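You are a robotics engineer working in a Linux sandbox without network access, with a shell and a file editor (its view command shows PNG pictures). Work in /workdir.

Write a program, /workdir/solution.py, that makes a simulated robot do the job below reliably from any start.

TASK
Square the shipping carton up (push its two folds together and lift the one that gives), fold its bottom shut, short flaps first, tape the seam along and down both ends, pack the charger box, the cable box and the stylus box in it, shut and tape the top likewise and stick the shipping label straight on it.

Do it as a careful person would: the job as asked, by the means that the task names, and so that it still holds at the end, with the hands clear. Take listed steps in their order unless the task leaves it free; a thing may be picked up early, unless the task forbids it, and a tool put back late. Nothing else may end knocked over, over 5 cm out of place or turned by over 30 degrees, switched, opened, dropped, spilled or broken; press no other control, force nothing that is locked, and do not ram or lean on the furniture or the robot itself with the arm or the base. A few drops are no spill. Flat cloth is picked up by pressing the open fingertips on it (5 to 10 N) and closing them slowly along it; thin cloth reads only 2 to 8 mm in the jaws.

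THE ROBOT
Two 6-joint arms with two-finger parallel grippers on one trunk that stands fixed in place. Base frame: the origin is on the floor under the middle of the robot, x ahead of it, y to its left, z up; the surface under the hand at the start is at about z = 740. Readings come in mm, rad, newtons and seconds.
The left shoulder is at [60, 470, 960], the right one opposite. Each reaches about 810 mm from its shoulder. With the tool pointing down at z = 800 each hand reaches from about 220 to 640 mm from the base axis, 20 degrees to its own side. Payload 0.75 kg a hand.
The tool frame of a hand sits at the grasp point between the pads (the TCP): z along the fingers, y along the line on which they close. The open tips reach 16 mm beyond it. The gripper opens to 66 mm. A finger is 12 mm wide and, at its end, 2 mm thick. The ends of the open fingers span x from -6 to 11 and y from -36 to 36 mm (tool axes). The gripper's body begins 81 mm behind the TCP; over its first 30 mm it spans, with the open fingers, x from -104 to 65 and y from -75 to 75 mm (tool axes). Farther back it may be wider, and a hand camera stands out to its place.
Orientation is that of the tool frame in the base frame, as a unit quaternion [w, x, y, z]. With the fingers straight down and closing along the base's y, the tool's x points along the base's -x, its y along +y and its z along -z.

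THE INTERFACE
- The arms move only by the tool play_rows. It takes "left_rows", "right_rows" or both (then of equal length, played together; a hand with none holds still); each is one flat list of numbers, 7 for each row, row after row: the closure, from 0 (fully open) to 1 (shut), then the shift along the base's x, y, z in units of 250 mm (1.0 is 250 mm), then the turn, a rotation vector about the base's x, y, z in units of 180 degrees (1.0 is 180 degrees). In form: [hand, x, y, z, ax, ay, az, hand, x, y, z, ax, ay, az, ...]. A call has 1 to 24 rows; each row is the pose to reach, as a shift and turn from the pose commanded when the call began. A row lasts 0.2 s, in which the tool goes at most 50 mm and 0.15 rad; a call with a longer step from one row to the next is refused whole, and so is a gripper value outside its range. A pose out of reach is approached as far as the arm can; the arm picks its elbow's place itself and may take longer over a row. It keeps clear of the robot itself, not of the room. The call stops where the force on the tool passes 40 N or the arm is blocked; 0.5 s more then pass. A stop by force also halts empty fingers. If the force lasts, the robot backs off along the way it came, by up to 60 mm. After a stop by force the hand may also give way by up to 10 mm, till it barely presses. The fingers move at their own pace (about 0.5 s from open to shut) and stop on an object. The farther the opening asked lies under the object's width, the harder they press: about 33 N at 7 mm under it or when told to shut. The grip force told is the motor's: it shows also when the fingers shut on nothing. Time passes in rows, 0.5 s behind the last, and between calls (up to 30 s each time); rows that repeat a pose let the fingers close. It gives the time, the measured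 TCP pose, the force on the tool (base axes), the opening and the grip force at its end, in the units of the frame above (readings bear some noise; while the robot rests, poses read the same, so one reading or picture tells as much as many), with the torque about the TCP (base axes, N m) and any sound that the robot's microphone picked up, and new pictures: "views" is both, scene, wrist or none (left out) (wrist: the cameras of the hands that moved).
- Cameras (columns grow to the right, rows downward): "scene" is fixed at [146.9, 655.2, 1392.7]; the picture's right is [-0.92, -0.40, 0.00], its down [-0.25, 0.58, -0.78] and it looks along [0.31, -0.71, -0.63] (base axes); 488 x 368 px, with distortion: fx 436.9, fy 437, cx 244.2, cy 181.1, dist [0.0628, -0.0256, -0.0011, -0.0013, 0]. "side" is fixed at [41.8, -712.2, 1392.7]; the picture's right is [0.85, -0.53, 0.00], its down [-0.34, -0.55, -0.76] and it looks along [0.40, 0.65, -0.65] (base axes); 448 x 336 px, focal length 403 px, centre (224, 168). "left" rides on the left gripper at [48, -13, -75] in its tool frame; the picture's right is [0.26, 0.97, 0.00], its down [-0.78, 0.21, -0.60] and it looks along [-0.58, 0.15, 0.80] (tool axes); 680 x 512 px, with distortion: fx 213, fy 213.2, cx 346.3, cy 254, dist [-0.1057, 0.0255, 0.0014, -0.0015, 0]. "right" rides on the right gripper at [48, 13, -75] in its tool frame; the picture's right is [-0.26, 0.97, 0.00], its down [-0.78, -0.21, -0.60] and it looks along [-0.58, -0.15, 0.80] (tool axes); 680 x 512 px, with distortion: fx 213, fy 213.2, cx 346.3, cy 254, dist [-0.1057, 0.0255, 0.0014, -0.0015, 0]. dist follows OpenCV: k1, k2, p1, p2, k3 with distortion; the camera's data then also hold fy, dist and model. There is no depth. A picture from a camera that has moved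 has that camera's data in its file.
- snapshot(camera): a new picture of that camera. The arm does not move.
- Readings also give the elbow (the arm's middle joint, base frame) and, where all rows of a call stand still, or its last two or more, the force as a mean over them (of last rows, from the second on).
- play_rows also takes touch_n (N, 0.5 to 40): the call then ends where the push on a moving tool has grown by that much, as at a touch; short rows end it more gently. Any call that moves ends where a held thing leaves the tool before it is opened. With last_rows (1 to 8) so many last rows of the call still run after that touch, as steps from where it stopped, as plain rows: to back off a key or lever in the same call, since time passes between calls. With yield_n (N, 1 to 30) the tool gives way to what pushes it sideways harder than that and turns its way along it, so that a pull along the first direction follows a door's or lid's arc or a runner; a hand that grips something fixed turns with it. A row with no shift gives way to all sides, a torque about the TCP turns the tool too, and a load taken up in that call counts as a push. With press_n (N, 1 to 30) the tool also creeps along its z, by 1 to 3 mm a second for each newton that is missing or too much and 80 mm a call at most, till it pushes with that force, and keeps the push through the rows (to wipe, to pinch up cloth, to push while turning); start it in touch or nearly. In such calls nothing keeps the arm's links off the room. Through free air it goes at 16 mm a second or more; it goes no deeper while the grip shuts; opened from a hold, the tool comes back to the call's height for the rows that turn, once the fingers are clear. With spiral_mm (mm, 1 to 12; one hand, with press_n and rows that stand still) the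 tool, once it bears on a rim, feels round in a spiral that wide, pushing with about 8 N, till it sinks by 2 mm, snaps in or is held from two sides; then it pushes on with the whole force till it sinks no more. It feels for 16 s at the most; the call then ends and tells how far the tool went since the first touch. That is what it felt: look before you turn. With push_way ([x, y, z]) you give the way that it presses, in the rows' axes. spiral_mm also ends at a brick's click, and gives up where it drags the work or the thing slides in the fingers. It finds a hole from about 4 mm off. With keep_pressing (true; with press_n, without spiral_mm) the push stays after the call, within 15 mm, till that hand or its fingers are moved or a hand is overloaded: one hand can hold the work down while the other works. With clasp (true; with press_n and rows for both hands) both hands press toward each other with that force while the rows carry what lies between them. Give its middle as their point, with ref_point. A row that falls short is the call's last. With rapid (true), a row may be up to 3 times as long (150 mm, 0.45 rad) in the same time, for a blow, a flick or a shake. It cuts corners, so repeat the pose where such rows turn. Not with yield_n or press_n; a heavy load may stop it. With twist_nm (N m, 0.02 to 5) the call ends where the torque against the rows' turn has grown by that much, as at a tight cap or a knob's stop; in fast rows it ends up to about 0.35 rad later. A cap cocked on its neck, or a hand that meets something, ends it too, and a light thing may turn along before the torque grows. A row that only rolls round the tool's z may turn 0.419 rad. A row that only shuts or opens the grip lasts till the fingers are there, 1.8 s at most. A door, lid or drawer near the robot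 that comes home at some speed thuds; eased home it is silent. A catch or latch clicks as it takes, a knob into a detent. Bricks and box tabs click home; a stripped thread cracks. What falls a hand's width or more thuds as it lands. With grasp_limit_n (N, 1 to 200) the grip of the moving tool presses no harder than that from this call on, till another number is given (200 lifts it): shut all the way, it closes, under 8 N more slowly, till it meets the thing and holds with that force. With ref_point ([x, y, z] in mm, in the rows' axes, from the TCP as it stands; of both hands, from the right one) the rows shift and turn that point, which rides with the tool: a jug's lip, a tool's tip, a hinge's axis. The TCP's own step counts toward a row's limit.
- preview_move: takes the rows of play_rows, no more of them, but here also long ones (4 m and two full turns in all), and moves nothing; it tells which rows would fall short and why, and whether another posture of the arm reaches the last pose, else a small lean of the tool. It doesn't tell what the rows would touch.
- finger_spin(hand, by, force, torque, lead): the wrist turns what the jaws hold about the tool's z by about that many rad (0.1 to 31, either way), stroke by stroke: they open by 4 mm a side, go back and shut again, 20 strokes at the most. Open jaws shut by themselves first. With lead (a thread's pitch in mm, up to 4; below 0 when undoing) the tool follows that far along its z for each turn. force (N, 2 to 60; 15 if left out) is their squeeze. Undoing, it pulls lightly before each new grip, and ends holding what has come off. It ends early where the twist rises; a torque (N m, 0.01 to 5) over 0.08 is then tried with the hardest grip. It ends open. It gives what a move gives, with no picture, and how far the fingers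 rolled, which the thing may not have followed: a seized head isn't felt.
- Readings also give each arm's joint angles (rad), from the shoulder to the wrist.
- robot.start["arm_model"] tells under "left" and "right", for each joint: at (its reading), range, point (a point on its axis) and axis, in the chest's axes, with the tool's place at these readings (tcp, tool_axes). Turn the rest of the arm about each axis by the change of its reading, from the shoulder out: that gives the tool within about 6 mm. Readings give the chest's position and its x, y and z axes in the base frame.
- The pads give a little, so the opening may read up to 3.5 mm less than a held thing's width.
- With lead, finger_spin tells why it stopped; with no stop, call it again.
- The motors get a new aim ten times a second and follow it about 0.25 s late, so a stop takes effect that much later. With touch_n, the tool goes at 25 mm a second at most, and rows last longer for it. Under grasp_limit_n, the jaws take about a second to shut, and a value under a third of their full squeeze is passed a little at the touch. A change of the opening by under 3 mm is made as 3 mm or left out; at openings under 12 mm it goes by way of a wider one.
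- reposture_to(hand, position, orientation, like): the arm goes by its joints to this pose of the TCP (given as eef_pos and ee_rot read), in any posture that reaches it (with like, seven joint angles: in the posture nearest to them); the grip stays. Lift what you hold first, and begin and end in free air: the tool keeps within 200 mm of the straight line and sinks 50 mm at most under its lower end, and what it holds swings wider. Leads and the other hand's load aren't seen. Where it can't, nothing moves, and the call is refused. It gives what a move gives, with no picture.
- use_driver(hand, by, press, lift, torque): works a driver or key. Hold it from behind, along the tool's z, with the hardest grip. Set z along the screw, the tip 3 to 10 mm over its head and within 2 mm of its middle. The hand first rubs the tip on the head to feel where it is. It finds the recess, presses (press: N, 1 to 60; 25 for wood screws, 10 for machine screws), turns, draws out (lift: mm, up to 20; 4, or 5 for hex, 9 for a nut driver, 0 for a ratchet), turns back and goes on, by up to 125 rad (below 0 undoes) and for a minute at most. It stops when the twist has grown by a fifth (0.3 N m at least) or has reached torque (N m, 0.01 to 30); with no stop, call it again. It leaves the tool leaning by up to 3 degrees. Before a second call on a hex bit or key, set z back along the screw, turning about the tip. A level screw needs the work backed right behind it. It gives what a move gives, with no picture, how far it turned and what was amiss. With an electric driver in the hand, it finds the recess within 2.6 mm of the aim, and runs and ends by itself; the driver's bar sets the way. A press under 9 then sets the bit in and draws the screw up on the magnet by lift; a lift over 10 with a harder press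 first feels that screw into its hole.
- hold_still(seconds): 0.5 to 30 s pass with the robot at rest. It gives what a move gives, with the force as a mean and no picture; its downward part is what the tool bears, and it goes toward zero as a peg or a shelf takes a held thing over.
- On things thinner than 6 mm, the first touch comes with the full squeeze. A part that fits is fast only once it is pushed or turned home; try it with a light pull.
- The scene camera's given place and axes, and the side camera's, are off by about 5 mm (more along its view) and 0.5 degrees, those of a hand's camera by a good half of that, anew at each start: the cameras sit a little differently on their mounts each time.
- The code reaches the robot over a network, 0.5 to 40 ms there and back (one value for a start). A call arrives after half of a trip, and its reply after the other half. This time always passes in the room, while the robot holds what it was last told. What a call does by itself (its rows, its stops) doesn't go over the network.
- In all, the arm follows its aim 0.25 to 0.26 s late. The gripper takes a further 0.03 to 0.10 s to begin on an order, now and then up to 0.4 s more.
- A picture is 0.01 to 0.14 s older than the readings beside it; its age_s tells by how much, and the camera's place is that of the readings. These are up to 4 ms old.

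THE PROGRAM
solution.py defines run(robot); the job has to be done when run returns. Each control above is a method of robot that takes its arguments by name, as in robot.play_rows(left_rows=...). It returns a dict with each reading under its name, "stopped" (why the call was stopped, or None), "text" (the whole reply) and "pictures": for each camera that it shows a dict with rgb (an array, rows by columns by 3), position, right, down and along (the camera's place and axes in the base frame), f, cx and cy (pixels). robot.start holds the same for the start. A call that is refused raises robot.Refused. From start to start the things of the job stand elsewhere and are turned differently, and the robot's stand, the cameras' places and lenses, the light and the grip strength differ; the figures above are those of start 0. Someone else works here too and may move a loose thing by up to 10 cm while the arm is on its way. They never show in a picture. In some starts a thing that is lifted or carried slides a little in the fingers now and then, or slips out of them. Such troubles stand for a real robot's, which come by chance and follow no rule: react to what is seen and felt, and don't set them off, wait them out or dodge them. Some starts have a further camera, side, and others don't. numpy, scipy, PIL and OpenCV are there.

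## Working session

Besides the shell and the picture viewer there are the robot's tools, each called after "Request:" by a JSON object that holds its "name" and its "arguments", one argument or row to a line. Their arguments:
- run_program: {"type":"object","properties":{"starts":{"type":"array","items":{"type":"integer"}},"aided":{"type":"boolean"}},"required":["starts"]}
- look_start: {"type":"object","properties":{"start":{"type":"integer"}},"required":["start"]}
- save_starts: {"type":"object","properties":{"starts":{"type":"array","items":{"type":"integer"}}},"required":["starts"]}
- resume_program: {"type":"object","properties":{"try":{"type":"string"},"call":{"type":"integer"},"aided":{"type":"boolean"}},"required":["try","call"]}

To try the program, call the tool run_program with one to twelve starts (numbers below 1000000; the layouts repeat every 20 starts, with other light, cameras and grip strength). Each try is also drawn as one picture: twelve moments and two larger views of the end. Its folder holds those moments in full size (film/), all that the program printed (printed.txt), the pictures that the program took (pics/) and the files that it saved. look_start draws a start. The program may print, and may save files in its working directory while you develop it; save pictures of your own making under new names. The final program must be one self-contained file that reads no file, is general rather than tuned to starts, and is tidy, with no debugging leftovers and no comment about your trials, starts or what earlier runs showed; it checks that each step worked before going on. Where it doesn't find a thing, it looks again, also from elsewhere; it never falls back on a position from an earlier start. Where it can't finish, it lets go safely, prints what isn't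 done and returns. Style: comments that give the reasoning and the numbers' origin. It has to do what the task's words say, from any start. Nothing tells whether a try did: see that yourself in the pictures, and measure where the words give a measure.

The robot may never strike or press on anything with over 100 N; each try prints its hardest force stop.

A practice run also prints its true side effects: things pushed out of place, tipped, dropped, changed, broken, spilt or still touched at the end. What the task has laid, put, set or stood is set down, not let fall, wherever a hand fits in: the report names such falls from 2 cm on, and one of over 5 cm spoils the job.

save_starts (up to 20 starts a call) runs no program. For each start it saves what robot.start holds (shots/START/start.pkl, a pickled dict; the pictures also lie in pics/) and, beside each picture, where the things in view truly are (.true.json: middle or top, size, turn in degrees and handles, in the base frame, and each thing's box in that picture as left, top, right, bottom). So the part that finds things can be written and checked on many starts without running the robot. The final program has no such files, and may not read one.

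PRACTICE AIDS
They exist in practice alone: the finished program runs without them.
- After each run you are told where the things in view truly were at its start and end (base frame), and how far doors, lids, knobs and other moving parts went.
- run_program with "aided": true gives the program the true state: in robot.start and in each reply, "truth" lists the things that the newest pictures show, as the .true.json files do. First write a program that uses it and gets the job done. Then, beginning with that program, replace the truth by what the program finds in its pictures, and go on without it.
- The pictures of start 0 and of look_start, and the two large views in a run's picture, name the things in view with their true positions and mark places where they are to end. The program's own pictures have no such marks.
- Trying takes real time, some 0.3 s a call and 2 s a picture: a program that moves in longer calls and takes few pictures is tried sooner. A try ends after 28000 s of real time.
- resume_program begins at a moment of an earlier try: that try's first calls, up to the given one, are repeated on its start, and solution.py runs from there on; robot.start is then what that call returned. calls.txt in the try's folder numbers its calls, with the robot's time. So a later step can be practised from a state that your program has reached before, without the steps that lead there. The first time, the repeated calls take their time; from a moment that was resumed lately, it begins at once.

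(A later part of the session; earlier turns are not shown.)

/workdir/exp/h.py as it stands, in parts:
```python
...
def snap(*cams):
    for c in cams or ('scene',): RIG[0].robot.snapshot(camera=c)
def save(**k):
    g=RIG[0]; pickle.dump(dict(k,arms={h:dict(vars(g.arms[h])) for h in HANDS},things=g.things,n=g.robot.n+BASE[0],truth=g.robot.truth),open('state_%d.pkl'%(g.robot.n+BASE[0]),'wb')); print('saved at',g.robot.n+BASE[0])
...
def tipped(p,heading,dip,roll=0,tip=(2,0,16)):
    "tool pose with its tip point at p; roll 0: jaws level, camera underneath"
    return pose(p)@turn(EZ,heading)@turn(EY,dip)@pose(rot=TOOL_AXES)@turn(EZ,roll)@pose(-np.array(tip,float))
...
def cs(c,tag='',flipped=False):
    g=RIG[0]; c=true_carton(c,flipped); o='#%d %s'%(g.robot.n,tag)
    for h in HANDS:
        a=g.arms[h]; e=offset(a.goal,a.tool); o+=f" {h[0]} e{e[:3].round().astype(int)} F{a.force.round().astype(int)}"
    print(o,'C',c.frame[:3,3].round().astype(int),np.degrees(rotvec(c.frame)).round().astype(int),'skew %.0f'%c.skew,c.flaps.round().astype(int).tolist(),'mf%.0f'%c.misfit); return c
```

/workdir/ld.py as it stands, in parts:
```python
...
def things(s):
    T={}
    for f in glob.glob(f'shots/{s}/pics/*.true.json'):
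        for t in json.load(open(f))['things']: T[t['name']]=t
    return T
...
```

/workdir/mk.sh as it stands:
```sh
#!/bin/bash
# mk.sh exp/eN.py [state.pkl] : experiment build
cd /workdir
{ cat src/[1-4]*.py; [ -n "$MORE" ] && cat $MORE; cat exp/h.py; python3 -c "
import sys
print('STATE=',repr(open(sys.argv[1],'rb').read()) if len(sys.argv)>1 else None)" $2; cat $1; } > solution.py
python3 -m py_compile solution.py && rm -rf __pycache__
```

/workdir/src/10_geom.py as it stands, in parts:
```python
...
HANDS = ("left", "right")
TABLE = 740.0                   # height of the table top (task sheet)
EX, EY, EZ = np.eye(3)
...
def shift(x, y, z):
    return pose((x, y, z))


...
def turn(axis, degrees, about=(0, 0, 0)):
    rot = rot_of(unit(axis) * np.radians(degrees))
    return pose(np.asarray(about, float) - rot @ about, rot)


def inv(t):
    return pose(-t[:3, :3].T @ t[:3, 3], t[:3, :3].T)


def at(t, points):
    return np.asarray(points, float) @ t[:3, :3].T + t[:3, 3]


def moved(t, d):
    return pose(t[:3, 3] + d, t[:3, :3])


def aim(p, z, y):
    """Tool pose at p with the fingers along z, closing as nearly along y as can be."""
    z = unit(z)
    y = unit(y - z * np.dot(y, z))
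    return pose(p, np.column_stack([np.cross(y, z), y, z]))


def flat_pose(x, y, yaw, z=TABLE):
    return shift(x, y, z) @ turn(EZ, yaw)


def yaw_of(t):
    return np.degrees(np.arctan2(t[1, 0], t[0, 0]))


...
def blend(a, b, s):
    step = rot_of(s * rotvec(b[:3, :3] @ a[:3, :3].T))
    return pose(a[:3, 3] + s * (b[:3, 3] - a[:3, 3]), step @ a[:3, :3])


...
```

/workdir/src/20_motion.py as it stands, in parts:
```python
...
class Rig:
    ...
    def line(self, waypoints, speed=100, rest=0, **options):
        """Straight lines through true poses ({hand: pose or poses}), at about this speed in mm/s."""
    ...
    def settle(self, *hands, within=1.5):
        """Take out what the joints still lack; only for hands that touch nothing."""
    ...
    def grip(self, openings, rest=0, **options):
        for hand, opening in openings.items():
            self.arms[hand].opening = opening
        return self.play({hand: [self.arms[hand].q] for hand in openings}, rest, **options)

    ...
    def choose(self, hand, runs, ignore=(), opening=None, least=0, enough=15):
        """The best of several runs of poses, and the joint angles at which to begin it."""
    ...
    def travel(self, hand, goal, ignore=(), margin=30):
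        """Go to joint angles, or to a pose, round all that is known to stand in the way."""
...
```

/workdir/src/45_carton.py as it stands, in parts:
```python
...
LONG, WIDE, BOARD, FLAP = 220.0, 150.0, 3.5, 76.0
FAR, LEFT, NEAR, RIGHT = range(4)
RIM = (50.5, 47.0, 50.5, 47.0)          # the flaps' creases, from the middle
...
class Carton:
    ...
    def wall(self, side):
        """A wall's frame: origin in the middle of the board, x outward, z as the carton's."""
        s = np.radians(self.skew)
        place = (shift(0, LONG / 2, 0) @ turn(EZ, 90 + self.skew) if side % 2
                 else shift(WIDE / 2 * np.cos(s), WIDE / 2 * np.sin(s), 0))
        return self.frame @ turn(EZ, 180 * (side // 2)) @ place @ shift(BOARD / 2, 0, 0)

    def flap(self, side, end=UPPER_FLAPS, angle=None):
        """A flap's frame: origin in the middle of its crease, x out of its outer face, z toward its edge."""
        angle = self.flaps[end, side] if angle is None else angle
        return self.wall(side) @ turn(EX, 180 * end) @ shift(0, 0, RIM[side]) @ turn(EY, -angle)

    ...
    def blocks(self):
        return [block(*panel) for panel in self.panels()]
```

```bash
cd /workdir && cat src/30_view.py src/40_calibrate.py exp/e5.py exp/e6.py exp/e15.py ld.py; cat runs/029_start14/out.txt; ls runs/029_start14
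```

```text
# ------------------------------------------------------------------- pictures

class View:
    """A picture with its camera's lens and pose (x right, y down, z along)."""

    def __init__(self, picture):
        self.rgb = np.asarray(picture["rgb"], np.float32)
        # Differences of logarithms depend neither on the brightness nor on the colour cast.
        self.log = np.log(cv2.GaussianBlur(self.rgb, (0, 0), 0.8) + 6)
        self.focal = vec(picture["f"], picture.get("fy", picture["f"]))
        self.centre = vec(picture["cx"], picture["cy"])
        self.dist = np.asarray(picture.get("dist", np.zeros(5)), float)
        u, _, v = np.linalg.svd(np.column_stack([picture["right"], picture["down"], picture["along"]]))
        self.camera = pose(picture["position"], u @ v)
        self.free = np.ones(self.rgb.shape[:2], np.uint8)

    def project(self, points, camera=None):
        """Pixels of points; far off the picture for those behind the lens or outside its field."""
        camera = self.camera if camera is None else camera
        c = (points - camera[:3, 3]) @ camera[:3, :3]
        depth = np.maximum(c[..., 2], 1.0)
        x, y = c[..., 0] / depth, c[..., 1] / depth
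        r2 = x * x + y * y
        k1, k2, p1, p2 = self.dist[:4]
        scale = 1 + k1 * r2 + k2 * r2 * r2
        pixels = np.stack([x * scale + 2 * p1 * x * y + p2 * (r2 + 2 * x * x),
                           y * scale + p1 * (r2 + 2 * y * y) + 2 * p2 * x * y], -1) * self.focal + self.centre
        pixels[(c[..., 2] <= 1) | (r2 > (6 if k2 > 0 else 1))] = -1000
        return pixels

    def rays(self, pixels):
        """Directions in the base frame that the pixels look along."""
        lens = np.array([[self.focal[0], 0, self.centre[0]], [0, self.focal[1], self.centre[1]], [0, 0, 1]])
        plain = cv2.undistortPointsIter(np.asarray(pixels, float).reshape(-1, 1, 2), lens, self.dist, None, None,
                                        (cv2.TERM_CRITERIA_COUNT, 30, 0))[:, 0]
        return np.c_[plain, np.ones(len(plain))] @ self.camera[:3, :3].T

    def on_plane(self, pixels, height):
        rays = self.rays(pixels)
        eye = self.camera[:3, 3]
        return eye + rays * ((height - eye[2]) / np.minimum(rays[:, 2], -1e-3))[:, None]

    def sample(self, image, pixels, border=0):
        flat = np.asarray(pixels, np.float32).reshape(-1, 2)
        padded = np.r_[flat, np.zeros((-len(flat) % 1024, 2), np.float32)].reshape(-1, 1024, 2)
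        out = cv2.remap(image, padded, None, cv2.INTER_LINEAR, borderValue=border)
        return out.reshape((-1,) + image.shape[2:])[:len(flat)].reshape(pixels.shape[:-1] + image.shape[2:])

    def sees(self, pixels):
        return self.sample(self.free * 255, pixels) == 255

    def hide(self, balls):
        """Mark what lies behind these balls as not seen."""
        height, width = self.free.shape
        grid = np.dstack(np.meshgrid(np.arange(1.5, width, 4), np.arange(1.5, height, 4)))
        hidden = behind(self.camera[:3, 3], self.rays(grid), balls).reshape(grid.shape[:2])
        self.free[np.kron(hidden, np.ones((4, 4)))[:height, :width] > 0] = 0

    def across(self, points, tangents, camera=None):
        """Pixels of points on edges, and the edges' normals there: outward where a face lies to the left."""
        pixels = self.project(points, camera)
        along = self.project(points + tangents, camera) - pixels
        along /= np.linalg.norm(along, axis=-1, keepdims=True) + 1e-9
        return pixels, np.stack([-along[..., 1], along[..., 0]], -1)

    def edges(self, image, points, tangents, reach, camera=None, signed=True, least=0.05):
        """The strongest step of the image within reach (pixels) across each edge point."""
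        pixels, normals = self.across(points, tangents, camera)
        s = np.arange(-reach - 1.5, reach + 1.6, 0.5)
        grid = pixels[:, None] + normals[:, None] * s[:, None]
        sideways = normals[:, None, ::-1] * (1.5, -1.5)
        profile = sum(self.sample(image, grid + k * sideways) for k in (-1, 0, 1)) / 3
        step, s = profile[:, :-4] - profile[:, 4:], s[2:-2]
        step = step if signed else np.linalg.norm(step.reshape(step.shape[:2] + (-1,)), axis=2)
        # Very strong steps count little more than clear ones, so that the nearer of two wins.
        k = np.argmax(np.minimum(step, 0.3 + 0.2 * step) * np.exp(-0.5 * (s / reach) ** 2), 1).clip(1, len(s) - 2)
        a, b, c = (step[np.arange(len(k)), k + d] for d in (-1, 0, 1))
        found = s[k] + 0.5 * np.clip((a - c) / (2 * (a - 2 * b + c) - 1e-9), -0.5, 0.5)
        seen = self.sees(grid).all(1)
        return pixels + normals * found[:, None], normals, seen & (b > least) & (b >= np.maximum(a, c)), seen


def behind(eye, rays, balls):
    """Which rays from the eye meet one of the balls (those round the eye itself apart)."""
    centres = balls[:, :3] - eye
    distance = np.linalg.norm(centres, axis=1)
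    cos = np.sqrt(1 - np.minimum(balls[:, 3] / distance, 1) ** 2)
    outside = distance > balls[:, 3] + 5
    rays = rays / np.linalg.norm(rays, axis=1, keepdims=True)
    return (rays @ (centres / distance[:, None]).T > cos)[:, outside].any(1)


def edge_points(segments, count):
    """Points spread over the segments, and the segments' directions at them."""
    segments = np.asarray(segments, float)
    s = np.linspace(0.07, 0.93, count)[:, None]
    points = segments[:, None, 0] * (1 - s) + segments[:, None, 1] * s
    along = segments[:, 1] - segments[:, 0]
    return points.reshape(-1, 3), np.repeat(along / np.linalg.norm(along, axis=1, keepdims=True), count, 0)


def placed_camera(view, arm, error=None):
    """The true pose of a hand's camera when it took the view."""
    error = arm.error if error is None else error
    told = inv(forward(arm.hand, view.joints)) @ view.told
    return arm.true(view.joints, error) @ nudged(told, error[9:])


def look(rig, hand):
    arm = rig.arms[hand]
    view = View(rig.robot.snapshot(camera=hand)["pictures"][hand])
    view.hand, view.told, view.joints = hand, view.camera, arm.joints
    view.camera = placed_camera(view, arm)
    view.hide(np.vstack([a.balls(a.joints, a.width) for a in rig.arms.values()]))
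    return view


def viewpoints(rig, hand, target, distances, tilts, count=400):
    """Joint angles, found by chance, at which the hand points at the target from free air."""
    arm, random, found = rig.arms[hand], np.random.default_rng(1), []
    for _ in range(count):
        z = (turn(EZ, random.uniform(0, 360)) @ turn(EX, random.uniform(*tilts)))[:3, :3] @ -EZ
        tool = aim(target - z * random.uniform(*distances), z, random.normal(size=3))
        for flip in (False, True):
            q = arm.solve(tool, flip)
            if slack(q) > 0.2 and abs(q[3]) < 1.5 and abs(q[5]) < 2.2 and abs(q[4]) > 0.25 and rig.room(hand, q) > 30:
                found.append(q)
    return found


# ---------------------------------------------------------------- calibration
# The flat carton is the pattern. Its frame: origin on the table under its middle, x toward the top
# flaps, y toward the left fold. It is 370 x 254 mm; the long flaps reach to 127, the short to 123.

def flat_outline():
    """The flat carton's upper edges, the card to their left; the first ten make the outline."""
    def top(x, y):
        return x, y, 12.5 if y < 35 else 11.5 - 0.03 * (y - 38)
    outline = [(127, -182, 127, 32), (123, 38, 123, 182), (53, -182, 127, -182), (123, 182, 53, 182)]
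    slots = [(127, 32, 53, 32), (53, 38, 123, 38)]
    folds = [(-48, -185, 48, -185), (48, 185, -48, 185)]

    def mirrored(lines):
        return lines + [(-c, d, -a, b) for a, b, c, d in lines]
    return [(top(a, b), top(c, d)) for a, b, c, d in mirrored(outline) + folds + mirrored(slots)]


def card_image(view):
    """Card is brighter than the wood, and yellower."""
    return 2 * view.log[..., 1] - view.log[..., 0]


def slopes(view, image, blur):
    smooth = cv2.GaussianBlur(image, (0, 0), blur)
    return np.dstack([cv2.Sobel(smooth, cv2.CV_32F, *d) / 8 * view.free for d in ((1, 0), (0, 1))])


def find_flat(view, x=(230, 600), y=(-480, -60), yaw=(-40, 50)):
    """The flat carton's pose that fits the view best, roughly."""
    slope = slopes(view, card_image(view), 3.5)
    points, tangents = edge_points(flat_outline()[:10], 5)
    spots = np.dstack(np.meshgrid(np.arange(*x, 8), np.arange(*y, 8), TABLE)[:3]).reshape(-1, 1, 3)
    best = (-np.inf, None)
    for angle in np.arange(*yaw, 3):
        turned = turn(EZ, angle)
        pixels, normals = view.across(spots + at(turned, points), at(turned, tangents))
        score = np.clip(-(view.sample(slope, pixels) * normals).sum(2), -0.01, 0.025).sum(1)
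        best = max(best, (score.max(), pose(spots[score.argmax(), 0]) @ turned), key=lambda b: b[0])
    return best[1]


def locate_camera(view, flat, degrees):
    """The camera's pose over the flat carton and its covariance; None if the edges do not fit."""
    points, tangents = edge_points(flat_outline(), 14)
    points, tangents = at(flat, points), tangents @ flat[:3, :3].T
    image = card_image(view)
    slope = slopes(view, image, 2.5)

    def score(d):
        pixels, normals = view.across(points[:140:2], tangents[:140:2], nudged(view.camera, d))
        return np.clip(-(view.sample(slope, pixels) * normals).sum(1), 0, 0.03).sum()

    steps = np.radians(np.arange(-degrees, degrees + 0.1, 1.5))
    d = max((vec(0, 0, 0, *w) for w in itertools.product(steps, repeat=3)), key=score)
    for reach in (12, 10, 7, 5, 3, 2.5):
        pixels, normals, good, seen = view.edges(image, points, tangents, reach, nudged(view.camera, d))
        good[140:] &= reach <= 5
        if good.sum() < 40:
            return None

        def misfit(d):
            return np.r_[((view.project(points, nudged(view.camera, d)) - pixels) * normals).sum(1)[good], d[:3] / 30]

        fit = optimize.least_squares(misfit, d, loss="soft_l1", f_scale=reach / 6, x_scale=[1] * 3 + [0.005] * 3)
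        d = fit.x
    if (np.abs(fit.fun) < 0.7).sum() < 0.65 * seen.sum():
        return None
    return inv(flat) @ nudged(view.camera, d), np.linalg.inv(fit.jac.T @ fit.jac)


# How large each error may be, from the task sheet: joints (rad), foot, camera place (mm) and axes.
ERROR_SIZE = np.r_[np.radians([0.5, 0.5, 0.5, 3, 3, 3]), 4, 4, 4, 2.5, 2.5, 2.5, np.radians([0.3] * 3)]


def adjust(rig, sightings, flat):
    """Fit the arms' errors and the carton's pose to the sightings; gives that pose and their misfits."""
    noise = np.diag(np.r_[[0.7] * 3, [0.002] * 3] ** 2)
    weights = [np.linalg.inv(np.linalg.cholesky(spread + noise)) for _, _, spread in sightings]

    def misfit(x):
        errors = dict(zip(HANDS, x[3:].reshape(2, -1) * ERROR_SIZE))
        return np.concatenate([weight @ offset(placed_camera(view, rig.arms[view.hand], errors[view.hand]),
                                               flat_pose(*x[:3]) @ seen)
                               for (view, seen, _), weight in zip(sightings, weights)] + [x[3:]])

    start = np.concatenate([flat[:2, 3], [yaw_of(flat)]] + [rig.arms[hand].error / ERROR_SIZE for hand in HANDS])
    fit = optimize.least_squares(misfit, start, loss="soft_l1", f_scale=2.5)
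    for hand, error in zip(HANDS, fit.x[3:].reshape(2, -1) * ERROR_SIZE):
        rig.arms[hand].error = error
    return flat_pose(*fit.x[:3]), np.linalg.norm(fit.fun[:6 * len(sightings)].reshape(-1, 6), axis=1)


def park(rig, hand):
    """High up on the hand's own side, out of the other's way."""
    rig.travel(hand, vec(0.35, -0.35, 1.75, 0, 1.65, 0.35))


def calibrate(rig):
    """Look at the flat carton from many postures. Gives its pose and the views."""
    views, sightings, flat = [], [], None
    for hand in HANDS:
        rig.reposture(hand, rig.arms[hand].joints)
    rig.travel("right", aim((330, -270, 1090), (0.1, 0, -1), EY))
    park(rig, "left")
    for hand in ("right", "left"):
        arm = rig.arms[hand]
        if flat is None:
            flat = find_flat(look(rig, hand))
        choice = viewpoints(rig, hand, flat[:3, 3], (220, 420), (0, 60), 1500)
        visited, count = [], 0
        while count < 7 and len(visited) < 14 and choice:
            # Postures that differ most tell the joints' errors apart best.
            q = max(choice, key=lambda q: min((np.linalg.norm((q - v) * (2, 2, 2, 1, 1, 0.5)) for v in visited),
                                              default=-np.abs(q - arm.q).sum()))
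            visited.append(q)
            rig.travel(hand, q)
            views.append(look(rig, hand))
            sighting = locate_camera(views[-1], flat, 3 if count >= 2 else 9)
            print(hand, np.round(q, 1), sighting is not None)
            if sighting is not None:
                count += 1
                sightings.append((views[-1],) + sighting)
                flat, misfits = adjust(rig, sightings, flat)
        park(rig, hand)
    print(np.round(misfits, 1))
    for view in views:
        view.camera = placed_camera(view, rig.arms[view.hand])
    return flat, views
def main(g,S):
    g.things['unknown']=[block(shift(400,0,TABLE),(1000,2000,180)),block(shift(780,-200,TABLE),(500,1200,540))]
    t=time.process_time()
    flat,views=calibrate(g)
    print(flat[:3,3],yaw_of(flat),time.process_time()-t); st()
    for h in HANDS: e=g.arms[h].error; print(h,np.degrees(e[:6]),e[6:12],np.degrees(e[12:]))
    snap()
    pickle.dump(views,open('views.pkl','wb')) if 0 else None
    save(flat=flat)
def main(g,S):
    truth_things(g); flat=S['flat']@shift(0,-1,0)
    g.grip({'left':0},grasp_limit_n=200)
    runs=[[moved(T,(0,10,80)),moved(T,(0,6,0)),T] for s in (1,-1) for T in [flat@tipped((0,186,0.5),-90,dip,90*s,(4,0,16)) for dip in (45,48)]]
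    L,q=g.choose('left',runs,ignore=['table'])
    g.travel('left',q); g.settle('left'); g.line({'left':L[1]}); g.line({'left':moved(L[1],(0,0,-6))}); st('pressed')
    def fold(a,r=150): return vec(0,-35-r*np.cos(np.radians(a)),3.7+r*np.sin(np.radians(a)))
    def T(a,s=1,r=150): return flat@tipped(fold(a,r),90,62-a*.25,90*s,(4,-33*s,16))
    runs=[[moved(T(2,s),(0,-12,80)),moved(T(2,s),(0,-6,0)),moved(T(2,s),(0,0,0))]+[T(a,s) for a in(10,30,50,70,90)] for s in(1,-1)]
    R,q=g.choose('right',runs,ignore=['table'],least=-5); s=1 if R is runs[0] else -1
    g.travel('right',q); g.settle('right'); g.line({'right':R[1]}); g.settle('right',within=.7); st('down')
    L0=moved(L[2],(0,0,-6))
    g.line({'left':L0,'right':R[2]},speed=30); st('touch')
    g.line({'right':moved(R[2],(0,20,0)),'left':moved(L0,(0,-9,0))},speed=50); st('push')
    for a in(4,6,10): g.line({'right':moved(T(a,s),(0,19,0))},speed=50); st(a)
    for a in(20,30,40,50,60,70,80,90):
        g.line({'right':moved(T(a,s),(0,7,0)),'left':moved(L0,(0,-3,0))},speed=50); st(a)
        if a in(30,90): snap('right','left','scene'); save(flat=flat,s=s)
    g.line({'right':moved(g.arms['right'].goal,(0,-120,40))},speed=40); snap(); st('released')
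    g.robot.hold_still(seconds=10); st('later')
def main(g,S):
    a=g.arms['right']; GT=S['GT']; F=S['F']; flat=S['flat']
    def U(p,phi,hd=-2): return pose(p)@turn(EZ,hd)@turn(EX,phi)@pose(rot=np.column_stack([-EZ,EY,EX]))@shift(-143,47,0)@inv(GT)
    def stroke(p0,d,phi,hd):
        run,q=g.choose('right',[[U(p0+(0,0,40),phi,hd),U(p0,phi,hd),U(p0+d*60,phi,hd)]],ignore=['table','leaflet'],least=-20)
        g.travel('right',q,ignore=['leaflet']); g.line({'right':U(p0+(0,0,8),phi,hd)}); g.settle('right')
        g.line({'right':U(p0+(0,0,-7),phi,hd)},speed=30,rest=3); sr('press'); gun_tilt()
        g.line({'right':U(p0+(0,0,-7)+d*60,phi,hd)},speed=30); st('drag'); gun_tilt()
        g.line({'right':U(p0+(0,0,50)+d*70,phi,hd)},speed=50); st('lift'); snap('left','right','scene')
    stroke(at(flat,(-112,-90,24.5)),-flat[:3,1],10,-2)
    g.line({'right':moved(a.goal,(0,-150,30))})
    L=g.arms['left'].goal; g.line({'left':moved(L,(-40,-100,0))},speed=50); st('dragged')
    g.line({'left':[moved(L,(-40,-100,40)),moved(L,(-80,100,100))]}); snap('left'); flat=flat_now()
    stroke(at(flat,(30,110,22)),-flat[:3,0],10,yaw_of(flat)-90)
import glob,pickle,json,os
for f in sorted(glob.glob('/workdir/src/*.py')): exec(compile(open(f).read(),f,'exec'))
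from mont import mont
np.set_printoptions(precision=2,suppress=True,linewidth=200)
def last(k=1): return sorted(glob.glob('runs/*'))[-k]
def rpose(r,h):
    w,x,y,z=r[h+'_ee_rot']; return pose(r[h+'_eef_pos'],Rotation.from_quat([x,y,z,w]).as_matrix())
def q6(r,h): return np.array(r[h+'_joint angles'])[[0,1,3,4,5,6]]
def things(s):
    T={}
    for f in glob.glob(f'shots/{s}/pics/*.true.json'):
        for t in json.load(open(f))['things']: T[t['name']]=t
    return T
def load(D): return pickle.load(open(D+'/log.pkl','rb'))
def plane(v,T,u0,u1,v0,v1,s=2,grid=20,gain=1.0):
    "picture of the plane z=0 of frame T; columns = T's x, rows = T's y"
    X,Y=np.meshgrid(np.arange(u0,u1,1/s),np.arange(v0,v1,1/s)); P=at(T,np.dstack([X,Y,0*X]))
    im=np.clip(v.sample(v.rgb,v.project(P))*gain,0,255).astype(np.uint8)[:,:,::-1].copy()
    if grid:
        for x in range(-1000,1000,grid):
            if u0<x<u1: im[::3,int((x-u0)*s)]=(0,255,255); cv2.putText(im,str(x),(int((x-u0)*s)+1,10),0,.33,(0,0,255),1)
            if v0<x<v1: im[int((x-v0)*s),::3]=(0,255,255); cv2.putText(im,str(x),(0,int((x-v0)*s)-1),0,.33,(0,0,255),1)
    return im
def views(f):
    out=[]
    for d in pickle.load(open(f,'rb')):
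        v=View.__new__(View); vars(v).update(d); out.append(v)
    return out
def bgr(v): return np.clip(v.rgb,0,255).astype(np.uint8)[:,:,::-1].copy()
exec(open('/workdir/exp/h.py').read().replace('precision=1','precision=1'))
class _R: pass
def replay(D,n):
    "Rig-like state at reply n of run D"
    L=load(D); R=_R(); R.truth={}; R.n=n
    for d in L[:n]:
        for t in d.get('truth') or []: R.truth[t['name']]=dict(t,n=d['n'])
        if 'left_eef_pos' in d: R.start=d
    g=Rig(R); RIG[:]=[g]
    for h in HANDS: g.arms[h].error=L[n-1]['err'][h]
    return g
#5 over l e[-3  0  4] F[ 6 -3 -6] r e[4 1 6] F[-8 -8  1] C [427 -36 797] [ -2 -90  -1] skew 44 [[0, 0, 0, 0], [0, 0, 0, 0]] mf1
#7 rel l e[-3  0  5] F[ 4 -2 -5] r e[ 0 -1 -1] F[ 4  3 -7] C [ 424 -104  817] [ -1 -90  -2] skew -10 [[0, 0, 0, 0], [0, 0, 0, 0]] mf1
saved at 108
   choose right 6 6 gap 22 [ 1.3  0.1  2.5 -1.4  0.7  2.5]
#15 at l e[-3  0  6] F[ 3 -1 -3] r e[-1  0 -2] F[ 3  7 -8] C [ 424 -103  817] [ -1 -90  -2] skew -10 [[0, 0, 0, 0], [0, 0, 0, 0]] mf1
#16 grip l e[-3  0  6] F[ 2 -2 -2] r e[-1  0 -2] F[ 3  8 -3] C [ 424 -105  817] [ -1 -90  -1] skew -11 [[0, 0, 0, 0], [0, 0, 0, 0]] mf1
#17 5 l e[-3  0  6] F[ 2 -2 -3] r e[-1  1 -1] F[  0   1 -10] C [ 411 -127  870] [ -1 -60  -2] skew -10 [[0, 0, 0, 0], [0, 0, 0, 0]] mf2
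#18 8 l e[-3  0  6] F[ 3 -1 -4] r e[-1  0  1] F[-10  -6  -3] C [ 397 -152  889] [ -1 -30  -3] skew -9 [[0, 0, 0, -1], [0, 0, 0, 0]] mf2
#19 11 l e[-3  0  6] F[ 2 -1 -3] r e[0 0 3] F[-15  -6   0] C [ 380 -171  867] [ 0  0 -3] skew -8 [[0, 0, 0, 0], [0, 0, 4, 0]] mf2
Traceback (most recent call last):
  File "solution.py", line 796, in run
    try: main(g,S)
         ~~~~^^^^^
  File "solution.py", line 900, in main
    g.grip({'right':24}); g.line({'right':R[-1]@shift(0,0,-70)}); snap('scene'); c=cs(c1,'stands')
                          ~~~~~~^^^^^^^^^^^^^^^^^^^^^^^^^^^^^^^^
  File "solution.py", line 381, in line
    raise Failed("a move lies out of the arm's reach")
<run_path>.Failed: a move lies out of the arm's reach
calls.txt
film
film.png
log.pkl
out.txt
pics
printed.txt
solution.py
state_108.pkl
```

View /workdir/start0/pics/000_scene.png

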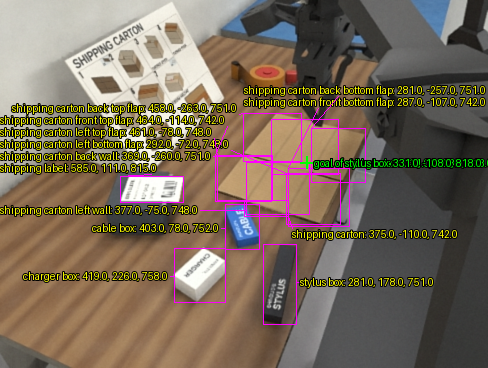

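```bash
cd /workdir && cat > exp/e18.py <<'EOF'
def main(g,S):
    snap('scene'); c=Carton(None); vars(c).update(S['c'])
    end=flat_pose(370,-130,0,TABLE+126.5)
    def tip(k):
        F=blend(c.frame,end,k); t=np.radians(90*k); F[2,3]=TABLE+126.5*np.sin(t)+76*np.cos(t); return F
    runs=[]
    for dip in(35,45,55):
        for sg in(1,-1):
            f=c.flap(RIGHT); d=np.radians(dip); z=-f[:3,2]*np.cos(d)-f[:3,1]*np.sin(d)
            G=aim(at(f,(0,0,55)),z,sg*f[:3,0])@shift(-2,0,-12)
            r=[G@shift(0,0,-60)]+[tip(k/9)@inv(c.frame)@G for k in range(10)]
            runs.append(r+[moved(r[-1],(0,0,50))])
    g.grip({'right':24})
    R,q=g.choose('right',runs,ignore=['carton'])
    g.travel('right',q); g.settle('right'); g.line({'right':R[1]}); g.settle('right'); c=cs(c,'at'); g.grip({'right':0}); c1=cs(c,'grip')
    g.line({'right':R[2:11]}); c1=cs(Carton(end),'up')
    g.grip({'right':24}); g.line({'right':R[-1]}); snap('scene'); c=cs(c1,'stands')
    g.things['carton']=c.blocks(); save(c=vars(c))
    g.grip({'right':0})
    def P(side,f,yaw,roll):
        F=c.flap(side,angle=f); hd=yaw_of(c.wall(side))+180+yaw
        return tipped(at(F,(BOARD/2,0,np.interp(f,(0,90,140),(55,45,35)))),hd,np.interp(f,(0,90,150),(35,55,75)),roll,(4,0,16))
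    A=list(range(-20,151,10)); runs={}
    for h,side,yaws in(('left',LEFT,(0,15)),('right',RIGHT,(0,-15))):
        runs[h],q=g.choose(h,[[P(side,f,y,r) for f in A] for y in yaws for r in(0,90,-90,180)],ignore=['carton','arm']); g.travel(h,q)
    g.settle(*HANDS)
    for top in(90,120,150):
        k=A.index(top)+1
        g.line({h:runs[h][1:k] for h in HANDS},speed=80); c1=cs(c,top)
        g.line({h:runs[h][k-1:3:-1] for h in HANDS},speed=80); c1=cs(c,'rel')
    g.line({h:moved(runs[h][3],(0,0,80)) for h in HANDS}); snap('scene','right'); c=cs(c,'end'); save(c=vars(c))
EOF
./mk.sh exp/e18.py runs/029_start14/state_108.pkl
```

```text
(no output)
```

Request:
{"name": "resume_program", "arguments": {
  "try": "029_start14",
  "call": 108,
  "aided": true
}}

```text
start 14: the program ran to its end; ended at 255 s after 31 calls; force stops 0; side effects: none; picture: runs/030_start14/film.png
truly, at the start (base frame, mm): shipping carton middle [424.0, -91.0, 742.0], turned -92.0 degrees; charger box middle [356.0, 84.0, 758.0], turned 37.0 degrees; shipping carton inside top [380.0, -89.0, 818.0], turned -92.0 degrees; cable box middle [357.0, 255.0, 752.0], turned 98.0 degrees; stylus box middle [258.0, 123.0, 751.0], turned -97.0 degrees; shipping label middle [526.0, 179.0, 815.0], turned -107.0 degrees; shipping carton left bottom flap middle [341.0, -53.0, 748.0], turned to 0.0 degrees (shut 90.0, open 0.0); shipping carton front bottom flap middle [335.0, -88.0, 742.0], turned to 0.0 degrees (shut 90.0, open 0.0); shipping carton left wall middle [426.0, -56.0, 748.0], turned to 2.0 degrees (shut 90.0, open 0.0); label feeder middle [551.0, 172.0, 777.0], turned -107.0 degrees; shipping carton back bottom flap middle [330.0, -238.0, 751.0],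 turned to 0.0 degrees (shut 90.0, open 0.0); shipping carton back wall middle [419.0, -241.0, 751.0], turned to 178.0 degrees (shut 90.0, open 0.0); shipping carton left top flap middle [510.0, -59.0, 748.0], turned to 0.0 degrees (shut 90.0, open 0.0); shipping carton front top flap middle [513.0, -94.0, 742.0], turned to 0.0 degrees (shut 90.0, open 0.0); shipping carton back top flap middle [508.0, -244.0, 751.0], turned to 0.0 degrees (shut 90.0, open 0.0); leaflet middle [704.0, -155.0, 873.0], turned -108.0 degrees
truly, at the end (base frame, mm): shipping carton middle [309.0, -124.0, 866.0], turned -98.0 degrees; charger box middle [253.0, 292.0, 758.0], turned -1.0 degrees; shipping carton inside top [385.0, -134.0, 911.0], turned -98.0 degrees; cable box middle [357.0, 255.0, 752.0], turned 98.0 degrees; stylus box middle [258.0, 123.0, 751.0], turned -97.0 degrees; shipping label middle [526.0, 179.0, 815.0], turned -107.0 degrees; shipping carton left bottom flap middle [394.0, -60.0, 931.0], turned to 62.3 degrees (shut 90.0, open 0.0); shipping carton right bottom flap middle [376.0, -212.0, 923.0], turned to 75.8 degrees (shut 90.0, open 0.0); shipping carton back bottom flap middle [461.0, -151.0, 955.0], turned to -1.5 degrees (shut 90.0, open 0.0); shipping carton front bottom flap middle [309.0, -124.0, 955.0], turned to -0.2 degrees (shut 90.0, open 0.0); shipping carton right wall middle [370.0, -248.0, 866.0], turned to 87.4 degrees (shut 90.0, open 0.0); shipping carton left wall middle [400.0, -26.0, 866.0], turned to 87.4 degrees (shut 90.0, open 0.0); shipping carton back wall middle [460.0, -151.0, 866.0], turned to 92.6 degrees (shut 90.0, open 0.0); shipping carton right top flap middle [369.0, -248.0, 782.0], turned to -0.0 degrees (shut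 90.0, open 0.0); shipping carton left top flap middle [400.0, -26.0, 782.0], turned to 0.0 degrees (shut 90.0, open 0.0); shipping carton back top flap middle [460.0, -151.0, 778.0], turned to 0.4 degrees (shut 90.0, open 0.0)
truly, parts that move: shipping carton left bottom flap turns from 90 (shut) to 0 (open) degrees: 0 at the start, 0 to 120.6 on the way, 62.3 at the end; shipping carton front bottom flap turns from 90 (shut) to 0 (open) degrees: 0 at the start, -2.3 to 0.4 on the way, -0.2 at the end; shipping carton left wall turns from 90 (shut) to 0 (open) degrees: 2 at the start, 2 to 133.9 on the way, 87.4 at the end; shipping carton back bottom flap turns from 90 (shut) to 0 (open) degrees: 0 at the start, -4.5 to 0 on the way, -1.5 at the end; shipping carton back wall turns from 90 (shut) to 0 (open) degrees: 178 at the start, 46.1 to 178 on the way, 92.6 at the end; shipping carton left top flap turns from 90 (shut) to 0 (open) degrees: 0 at the start, 0 to 0 on the way, 0 at the end; shipping carton front top flap turns from 90 (shut) to 0 (open) degrees: 0 at the start, 0 to 1.4 on the way, 1.4 at the end; shipping carton back top flap turns from 90 (shut) to 0 (open) degrees: 0 at the start, -0.6 to 0.5 on the way, 0.4 at the end
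```

```bash
cd /workdir && ./o
```

```text
runs/030_start14
   choose right 6 4 gap 22 [ 1.3  0.1  2.5 -1.4  0.7  2.5]
#9 at l e[-3  0  6] F[ 4 -2 -4] r e[-1 -1  0] F[ 4  9 -8] C [ 424 -103  817] [ -1 -90  -2] skew -10 [[0, 0, 0, 0], [0, 0, 0, 0]] mf1
#10 grip l e[-3  0  6] F[ 3 -2 -4] r e[-1 -2  1] F[ 4  6 -2] C [ 424 -106  817] [ -1 -90  -1] skew -11 [[0, 0, 0, 0], [0, 0, 0, 0]] mf0
#12 up l e[-3  0  6] F[ 2 -1 -2] r e[-1 -1  3] F[-16  -7  -3] C [ 386 -135  867] [ 0  0 -8] skew -4 [[0, 0, 0, 0], [0, 0, 1, 0]] mf1
#15 stands l e[-3  0  6] F[ 2 -2 -3] r e[-1 -1  3] F[ 0  0 -7] C [ 386 -135  866] [ 0  0 -8] skew -4 [[0, 0, 0, 0], [0, 0, 1, 0]] mf1
saved at 123
   choose left 8 4 gap 136 [0.7 0.4 1.6 1.1 0.7 1.6]
   choose right 8 7 gap 114 [ 0.1 -0.1  2.3  1.1  1.   1.1]
#23 90 l e[ 5  2 16] F[-6 12  7] r e[ 5  3 14] F[-10  -9  14] C [ 386 -135  866] [ 0  0 -8] skew -4 [[-4, 69, -2, 76], [0, 0, 1, 0]] mf1
#24 rel l e[ 1  3 -1] F[ 11 -14  -1] r e[0 0 0] F[11  5 -3] C [ 383 -137  866] [ 0  0 -8] skew -3 [[-2, 34, -2, 38], [-1, 0, 1, 0]] mf1
#25 120 l e[-4 -3 13] F[-11  16   4] r e[2 3 4] F[-8 -3  3] C [ 384 -136  866] [ 0  0 -7] skew -3 [[-2, 103, -1, 120], [0, 0, 1, 0]] mf1
#26 rel l e[ 1  2 -2] F[ 12 -13  -1] r e[ 2  3 -1] F[12  5 -4] C [ 385 -137  866] [ 0  0 -8] skew -2 [[-2, 53, -1, 62], [0, 0, 1, 0]] mf1
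#27 150 l e[-8 -6 18] F[-12  12   8] r e[1 7 5] F[-7  0  4] C [ 384 -136  866] [ 0  0 -7] skew -2 [[-2, 121, 0, 144], [0, 0, 1, 0]] mf1
#28 rel l e[ 1  3 -1] F[ 12 -13   0] r e[ 1  0 -1] F[12  4 -3] C [ 385 -137  866] [ 0  0 -8] skew -3 [[-2, 62, 0, 76], [0, 0, 1, 0]] mf1
#31 end l e[ 0  0 -3] F[-2  0 -7] r e[ 1  0 -3] F[ 0  2 -8] C [ 385 -137  866] [ 0  0 -8] skew -3 [[-2, 62, 0, 76], [0, 0, 1, 0]] mf1
saved at 139
```

```bash
cd /workdir
cat > exp/e19.py <<'EOF'
def main(g,S):
    snap('scene'); c=Carton(None); vars(c).update(S['c']); g.things['carton']=c.blocks()
    y0=yaw_of(c.frame)
    def P(side,f,hd,dip,roll):
        F=c.flap(side,angle=f)
        return tipped(at(F,(BOARD/2+2,-8,55)),y0+hd,dip,roll,(2,0,14))
    A=list(range(-20,101,10)); runs={}
    for h,side,hds,dips in(('left',NEAR,(-65,-50),(40,45)),('right',FAR,(115,130,150),(45,55,65))):
        runs[h],q=g.choose(h,[[P(side,f,y,d,r) for f in A] for y in hds for d in dips for r in(0,90,-90,180)],ignore=['carton','arm']); g.travel(h,q)
    g.settle(*HANDS)
    k0=1
    for top in(10,20,30,50,70,100):
        k=A.index(top)+1
        ok=g.line({h:runs[h][k0:k] for h in HANDS},speed=60); c1=cs(c,top); k0=k
        if not ok: break
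    snap('scene','right')
    g.line({h:runs[h][k-1:3:-1] for h in HANDS},speed=80); c1=cs(c,'rel')
EOF
./mk.sh exp/e19.py runs/030_start14/state_139.pkl
```

```text
(no output)
```

Request:
{"name": "resume_program", "arguments": {
  "try": "030_start14",
  "call": 139,
  "aided": true
}}

```text
start 14: the program ran to its end; ended at 270 s after 13 calls; force stops 1, the hardest at 40 N; side effects: ship carton back bottom is still touched; ship carton front bottom is still touched; picture: runs/031_start14/film.png
truly, at the start (base frame, mm): shipping carton middle [424.0, -91.0, 742.0], turned -92.0 degrees; charger box middle [356.0, 84.0, 758.0], turned 37.0 degrees; shipping carton inside top [380.0, -89.0, 818.0], turned -92.0 degrees; cable box middle [357.0, 255.0, 752.0], turned 98.0 degrees; stylus box middle [258.0, 123.0, 751.0], turned -97.0 degrees; shipping label middle [526.0, 179.0, 815.0], turned -107.0 degrees; shipping carton left bottom flap middle [341.0, -53.0, 748.0], turned to 0.0 degrees (shut 90.0, open 0.0); shipping carton front bottom flap middle [335.0, -88.0, 742.0], turned to 0.0 degrees (shut 90.0, open 0.0); shipping carton left wall middle [426.0, -56.0, 748.0], turned to 2.0 degrees (shut 90.0, open 0.0); label feeder middle [551.0, 172.0, 777.0], turned -107.0 degrees; shipping carton back bottom flap middle [330.0, -238.0, 751.0], turned to 0.0 degrees (shut 90.0, open 0.0); shipping carton back wall middle [419.0, -241.0, 751.0], turned to 178.0 degrees (shut 90.0, open 0.0); shipping carton left top flap middle [510.0, -59.0, 748.0], turned to 0.0 degrees (shut 90.0, open 0.0); shipping carton front top flap middle [513.0, -94.0, 742.0], turned to 0.0 degrees (shut 90.0, open 0.0); shipping carton back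 top flap middle [508.0, -244.0, 751.0], turned to 0.0 degrees (shut 90.0, open 0.0); leaflet middle [704.0, -155.0, 873.0], turned -108.0 degrees
truly, at the end (base frame, mm): shipping carton middle [311.0, -118.0, 874.0], turned -106.0 degrees; charger box middle [253.0, 292.0, 758.0], turned -1.0 degrees; shipping carton inside top [386.0, -137.0, 917.0], turned -106.0 degrees; cable box middle [357.0, 255.0, 752.0], turned 98.0 degrees; stylus box middle [258.0, 123.0, 751.0], turned -97.0 degrees; shipping label middle [526.0, 179.0, 815.0], turned -107.0 degrees; shipping carton back bottom flap middle [456.0, -158.0, 960.0], turned to 7.3 degrees (shut 90.0, open 0.0); shipping carton front bottom flap middle [316.0, -115.0, 963.0], turned to 4.1 degrees (shut 90.0, open 0.0); shipping carton right bottom flap middle [365.0, -210.0, 932.0], turned to 75.7 degrees (shut 90.0, open 0.0); shipping carton back wall middle [458.0, -163.0, 871.0], turned to 90.9 degrees (shut 90.0, open 0.0); shipping carton left bottom flap middle [407.0, -63.0, 934.0], turned to 62.4 degrees (shut 90.0, open 0.0); shipping carton right wall middle [353.0, -247.0, 877.0], turned to 89.1 degrees (shut 90.0, open 0.0); shipping carton left wall middle [416.0, -33.0, 868.0], turned to 89.1 degrees (shut 90.0, open 0.0); shipping carton back top flap middle [456.0, -166.0, 783.0], turned to -0.4 degrees (shut 90.0, open 0.0); shipping carton front top flap middle [309.0, -121.0, 785.0], turned to 1.3 degrees (shut 90.0, open 0.0); shipping carton right top flap middle [351.0, -250.0, 793.0], turned to -0.0 degrees (shut 90.0, open 0.0)
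truly, parts that move: shipping carton left bottom flap turns from 90 (shut) to 0 (open) degrees: 0 at the start, 0 to 120.6 on the way, 62.4 at the end; shipping carton front bottom flap turns from 90 (shut) to 0 (open) degrees: 0 at the start, -2.3 to 5 on the way, 4.1 at the end; shipping carton left wall turns from 90 (shut) to 0 (open) degrees: 2 at the start, 2 to 89.6 on the way, 89.1 at the end; shipping carton back bottom flap turns from 90 (shut) to 0 (open) degrees: 0 at the start, -4.5 to 7.5 on the way, 7.3 at the end; shipping carton back wall turns from 90 (shut) to 0 (open) degrees: 178 at the start, 90.4 to 178 on the way, 90.9 at the end; shipping carton left top flap turns from 90 (shut) to 0 (open) degrees: 0 at the start, 0 to 0 on the way, 0 at the end; shipping carton front top flap turns from 90 (shut) to 0 (open) degrees: 0 at the start, 0 to 1.4 on the way, 1.3 at the end; shipping carton back top flap turns from 90 (shut) to 0 (open) degrees: 0 at the start, -0.6 to 0.5 on the way, -0.4 at the end
```

```bash
cd /workdir && ./o
```

```text
runs/031_start14
   choose left 16 16 gap 150 [ 1.3  0.5  1.3 -0.3  0.6  2. ]
   choose right 36 28 gap 85 [0.4 0.5 1.3 0.7 1.4 1.4]
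#7 10 l e[-8 -3  2] F[-10  19  -3] r e[ 4 -3  0] F[22  6  0] C [ 388 -136  867] [  0   0 -13] skew -0 [[6, 62, 5, 76], [0, 0, 1, 0]] mf1
#8 20 l e[-19  -5   3] F[-17  21  -1] r e[11 -7  2] F[28  3  1] C [ 386 -139  867] [  0   0 -13] skew -0 [[7, 62, 5, 76], [0, 0, 1, 0]] mf1
#9 30 l e[-29 -10   6] F[-23  26   1] r e[ 18 -13   5] F[35  1  2] C [ 385 -143  867] [  0   0 -13] skew -1 [[8, 62, 4, 76], [0, 0, 1, 0]] mf1
  #10 STOP stopped in row 2 (right hand): the force on the tool passed its limit at 40 N (the readings are from after the stop); the commanded pose is now the measured one
#10 50 l e[0 0 0] F[  3 -16   1] r e[0 0 1] F[-13  -4  -2] C [ 383 -147  868] [  0  -1 -11] skew -1 [[7, 63, 4, 76], [0, 0, 0, 0]] mf1
#13 rel l e[-18  -1  14] F[  0 -17   0] r e[11 -9  8] F[-8 -8 -4] C [ 384 -140  873] [ -2   1 -16] skew -1 [[7, 62, 4, 76], [0, 0, 1, 0]] mf1
```

```bash
cd /workdir
cat > exp/e20.py <<'EOF'
def main(g,S):
    snap('scene'); c=Carton(None); vars(c).update(S['c']); g.things['carton']=c.blocks()
    y0=yaw_of(c.frame)
    g.travel('left',moved(g.arms['left'].goal,(0,150,40)))
    for side in(RIGHT,LEFT):
        W=c.wall(side)@shift(0,0,RIM[side])
        def P(w,depth,lean,s):
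            # outer fingertip 3 mm off the wall
            return W@shift(4,0,-depth)@turn(EY,-lean)@aim((0,0,0),-EZ,s*EX)@shift(-2,-s*w/2,-14)
        runs=[[P(50,-60,l,s),P(50,0,l,s),P(50,40,l,s),P(10,40,l,s)] for l in(0,10,-10) for s in(1,-1)]
        g.grip({'right':50})
        R,q=g.choose('right',runs,ignore=['carton']); i=[r is R for r in runs].index(True); l=(0,10,-10)[i//2]; s=(1,-1)[i%2]; print(l,s)
        g.travel('right',q); g.settle('right'); g.line({'right':R[1]}); cs(c,'0'); g.line({'right':R[2]}); cs(c,'40')
        for w in(35,24,16,8):
            g.arms['right'].opening=w; g.line({'right':P(w,40,l,s)},rest=2); cs(c,w); print(g.arms['right'].width,g.reply['right_finger_force'])
            if w in(16,) and side==LEFT: break
        if side==LEFT: g.robot.hold_still(seconds=15)
        g.arms['right'].opening=50; g.line({'right':[P(50,40,l,s),P(50,-60,l,s)]}); c=cs(c,'rel'); g.things['carton']=c.blocks()
    g.robot.hold_still(seconds=20); snap('scene'); c=cs(c,'later'); save(c=vars(c))
EOF
./mk.sh exp/e20.py runs/030_start14/state_139.pkl
```

```text
(no output)
```

Request:
{"name": "resume_program", "arguments": {
  "try": "030_start14",
  "call": 139,
  "aided": true
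}}

```text
start 14: the program ran to its end; ended at 322 s after 26 calls; force stops 0; side effects: none; picture: runs/032_start14/film.png
truly, at the start (base frame, mm): shipping carton middle [424.0, -91.0, 742.0], turned -92.0 degrees; charger box middle [356.0, 84.0, 758.0], turned 37.0 degrees; shipping carton inside top [380.0, -89.0, 818.0], turned -92.0 degrees; cable box middle [357.0, 255.0, 752.0], turned 98.0 degrees; stylus box middle [258.0, 123.0, 751.0], turned -97.0 degrees; shipping label middle [526.0, 179.0, 815.0], turned -107.0 degrees; shipping carton left bottom flap middle [341.0, -53.0, 748.0], turned to 0.0 degrees (shut 90.0, open 0.0); shipping carton front bottom flap middle [335.0, -88.0, 742.0], turned to 0.0 degrees (shut 90.0, open 0.0); shipping carton left wall middle [426.0, -56.0, 748.0], turned to 2.0 degrees (shut 90.0, open 0.0); label feeder middle [551.0, 172.0, 777.0], turned -107.0 degrees; shipping carton back bottom flap middle [330.0, -238.0, 751.0], turned to 0.0 degrees (shut 90.0, open 0.0); shipping carton back wall middle [419.0, -241.0, 751.0], turned to 178.0 degrees (shut 90.0, open 0.0); shipping carton left top flap middle [510.0, -59.0, 748.0], turned to 0.0 degrees (shut 90.0, open 0.0); shipping carton front top flap middle [513.0, -94.0, 742.0], turned to 0.0 degrees (shut 90.0, open 0.0); shipping carton back top flap middle [508.0, -244.0, 751.0], turned to 0.0 degrees (shut 90.0, open 0.0); leaflet middle [704.0, -155.0, 873.0], turned -108.0 degrees
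truly, at the end (base frame, mm): shipping carton middle [310.0, -126.0, 866.0], turned -98.0 degrees; charger box middle [253.0, 292.0, 758.0], turned -1.0 degrees; shipping carton inside top [386.0, -137.0, 911.0], turned -98.0 degrees; cable box middle [357.0, 255.0, 752.0], turned 98.0 degrees; stylus box middle [258.0, 123.0, 751.0], turned -97.0 degrees; shipping label middle [526.0, 179.0, 815.0], turned -107.0 degrees; shipping carton left bottom flap middle [395.0, -66.0, 905.0], turned to 103.0 degrees (shut 90.0, open 0.0); shipping carton back bottom flap middle [461.0, -155.0, 955.0], turned to 0.1 degrees (shut 90.0, open 0.0); shipping carton front bottom flap middle [310.0, -126.0, 955.0], turned to -0.2 degrees (shut 90.0, open 0.0); shipping carton left wall middle [402.0, -30.0, 866.0], turned to 87.4 degrees (shut 90.0, open 0.0); shipping carton back wall middle [461.0, -155.0, 866.0], turned to 92.6 degrees (shut 90.0, open 0.0); shipping carton right bottom flap middle [376.0, -214.0, 910.0], turned to 94.7 degrees (shut 90.0, open 0.0); shipping carton left top flap middle [402.0, -30.0, 782.0], turned to -0.0 degrees (shut 90.0, open 0.0); shipping carton right wall middle [370.0, -251.0, 866.0], turned to 87.4 degrees (shut 90.0, open 0.0); shipping carton back top flap middle [460.0, -155.0, 778.0], turned to 1.1 degrees (shut 90.0, open 0.0); shipping carton front top flap middle [310.0, -126.0, 778.0], turned to 0.3 degrees (shut 90.0, open 0.0)
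truly, parts that move: shipping carton left bottom flap turns from 90 (shut) to 0 (open) degrees: 0 at the start, 0 to 168.7 on the way, 103 at the end; shipping carton front bottom flap turns from 90 (shut) to 0 (open) degrees: 0 at the start, -0.2 to 0 on the way, -0.2 at the end; shipping carton left wall turns from 90 (shut) to 0 (open) degrees: 2 at the start, 2 to 87.5 on the way, 87.4 at the end; shipping carton back bottom flap turns from 90 (shut) to 0 (open) degrees: 0 at the start, -1.5 to 0.1 on the way, 0.1 at the end; shipping carton back wall turns from 90 (shut) to 0 (open) degrees: 178 at the start, 92.5 to 178 on the way, 92.6 at the end; shipping carton left top flap turns from 90 (shut) to 0 (open) degrees: 0 at the start, 0 to 0 on the way, -0 at the end; shipping carton front top flap turns from 90 (shut) to 0 (open) degrees: 0 at the start, 0 to 0.9 on the way, 0.3 at the end; shipping carton back top flap turns from 90 (shut) to 0 (open) degrees: 0 at the start, 0 to 1.6 on the way, 1.1 at the end
```

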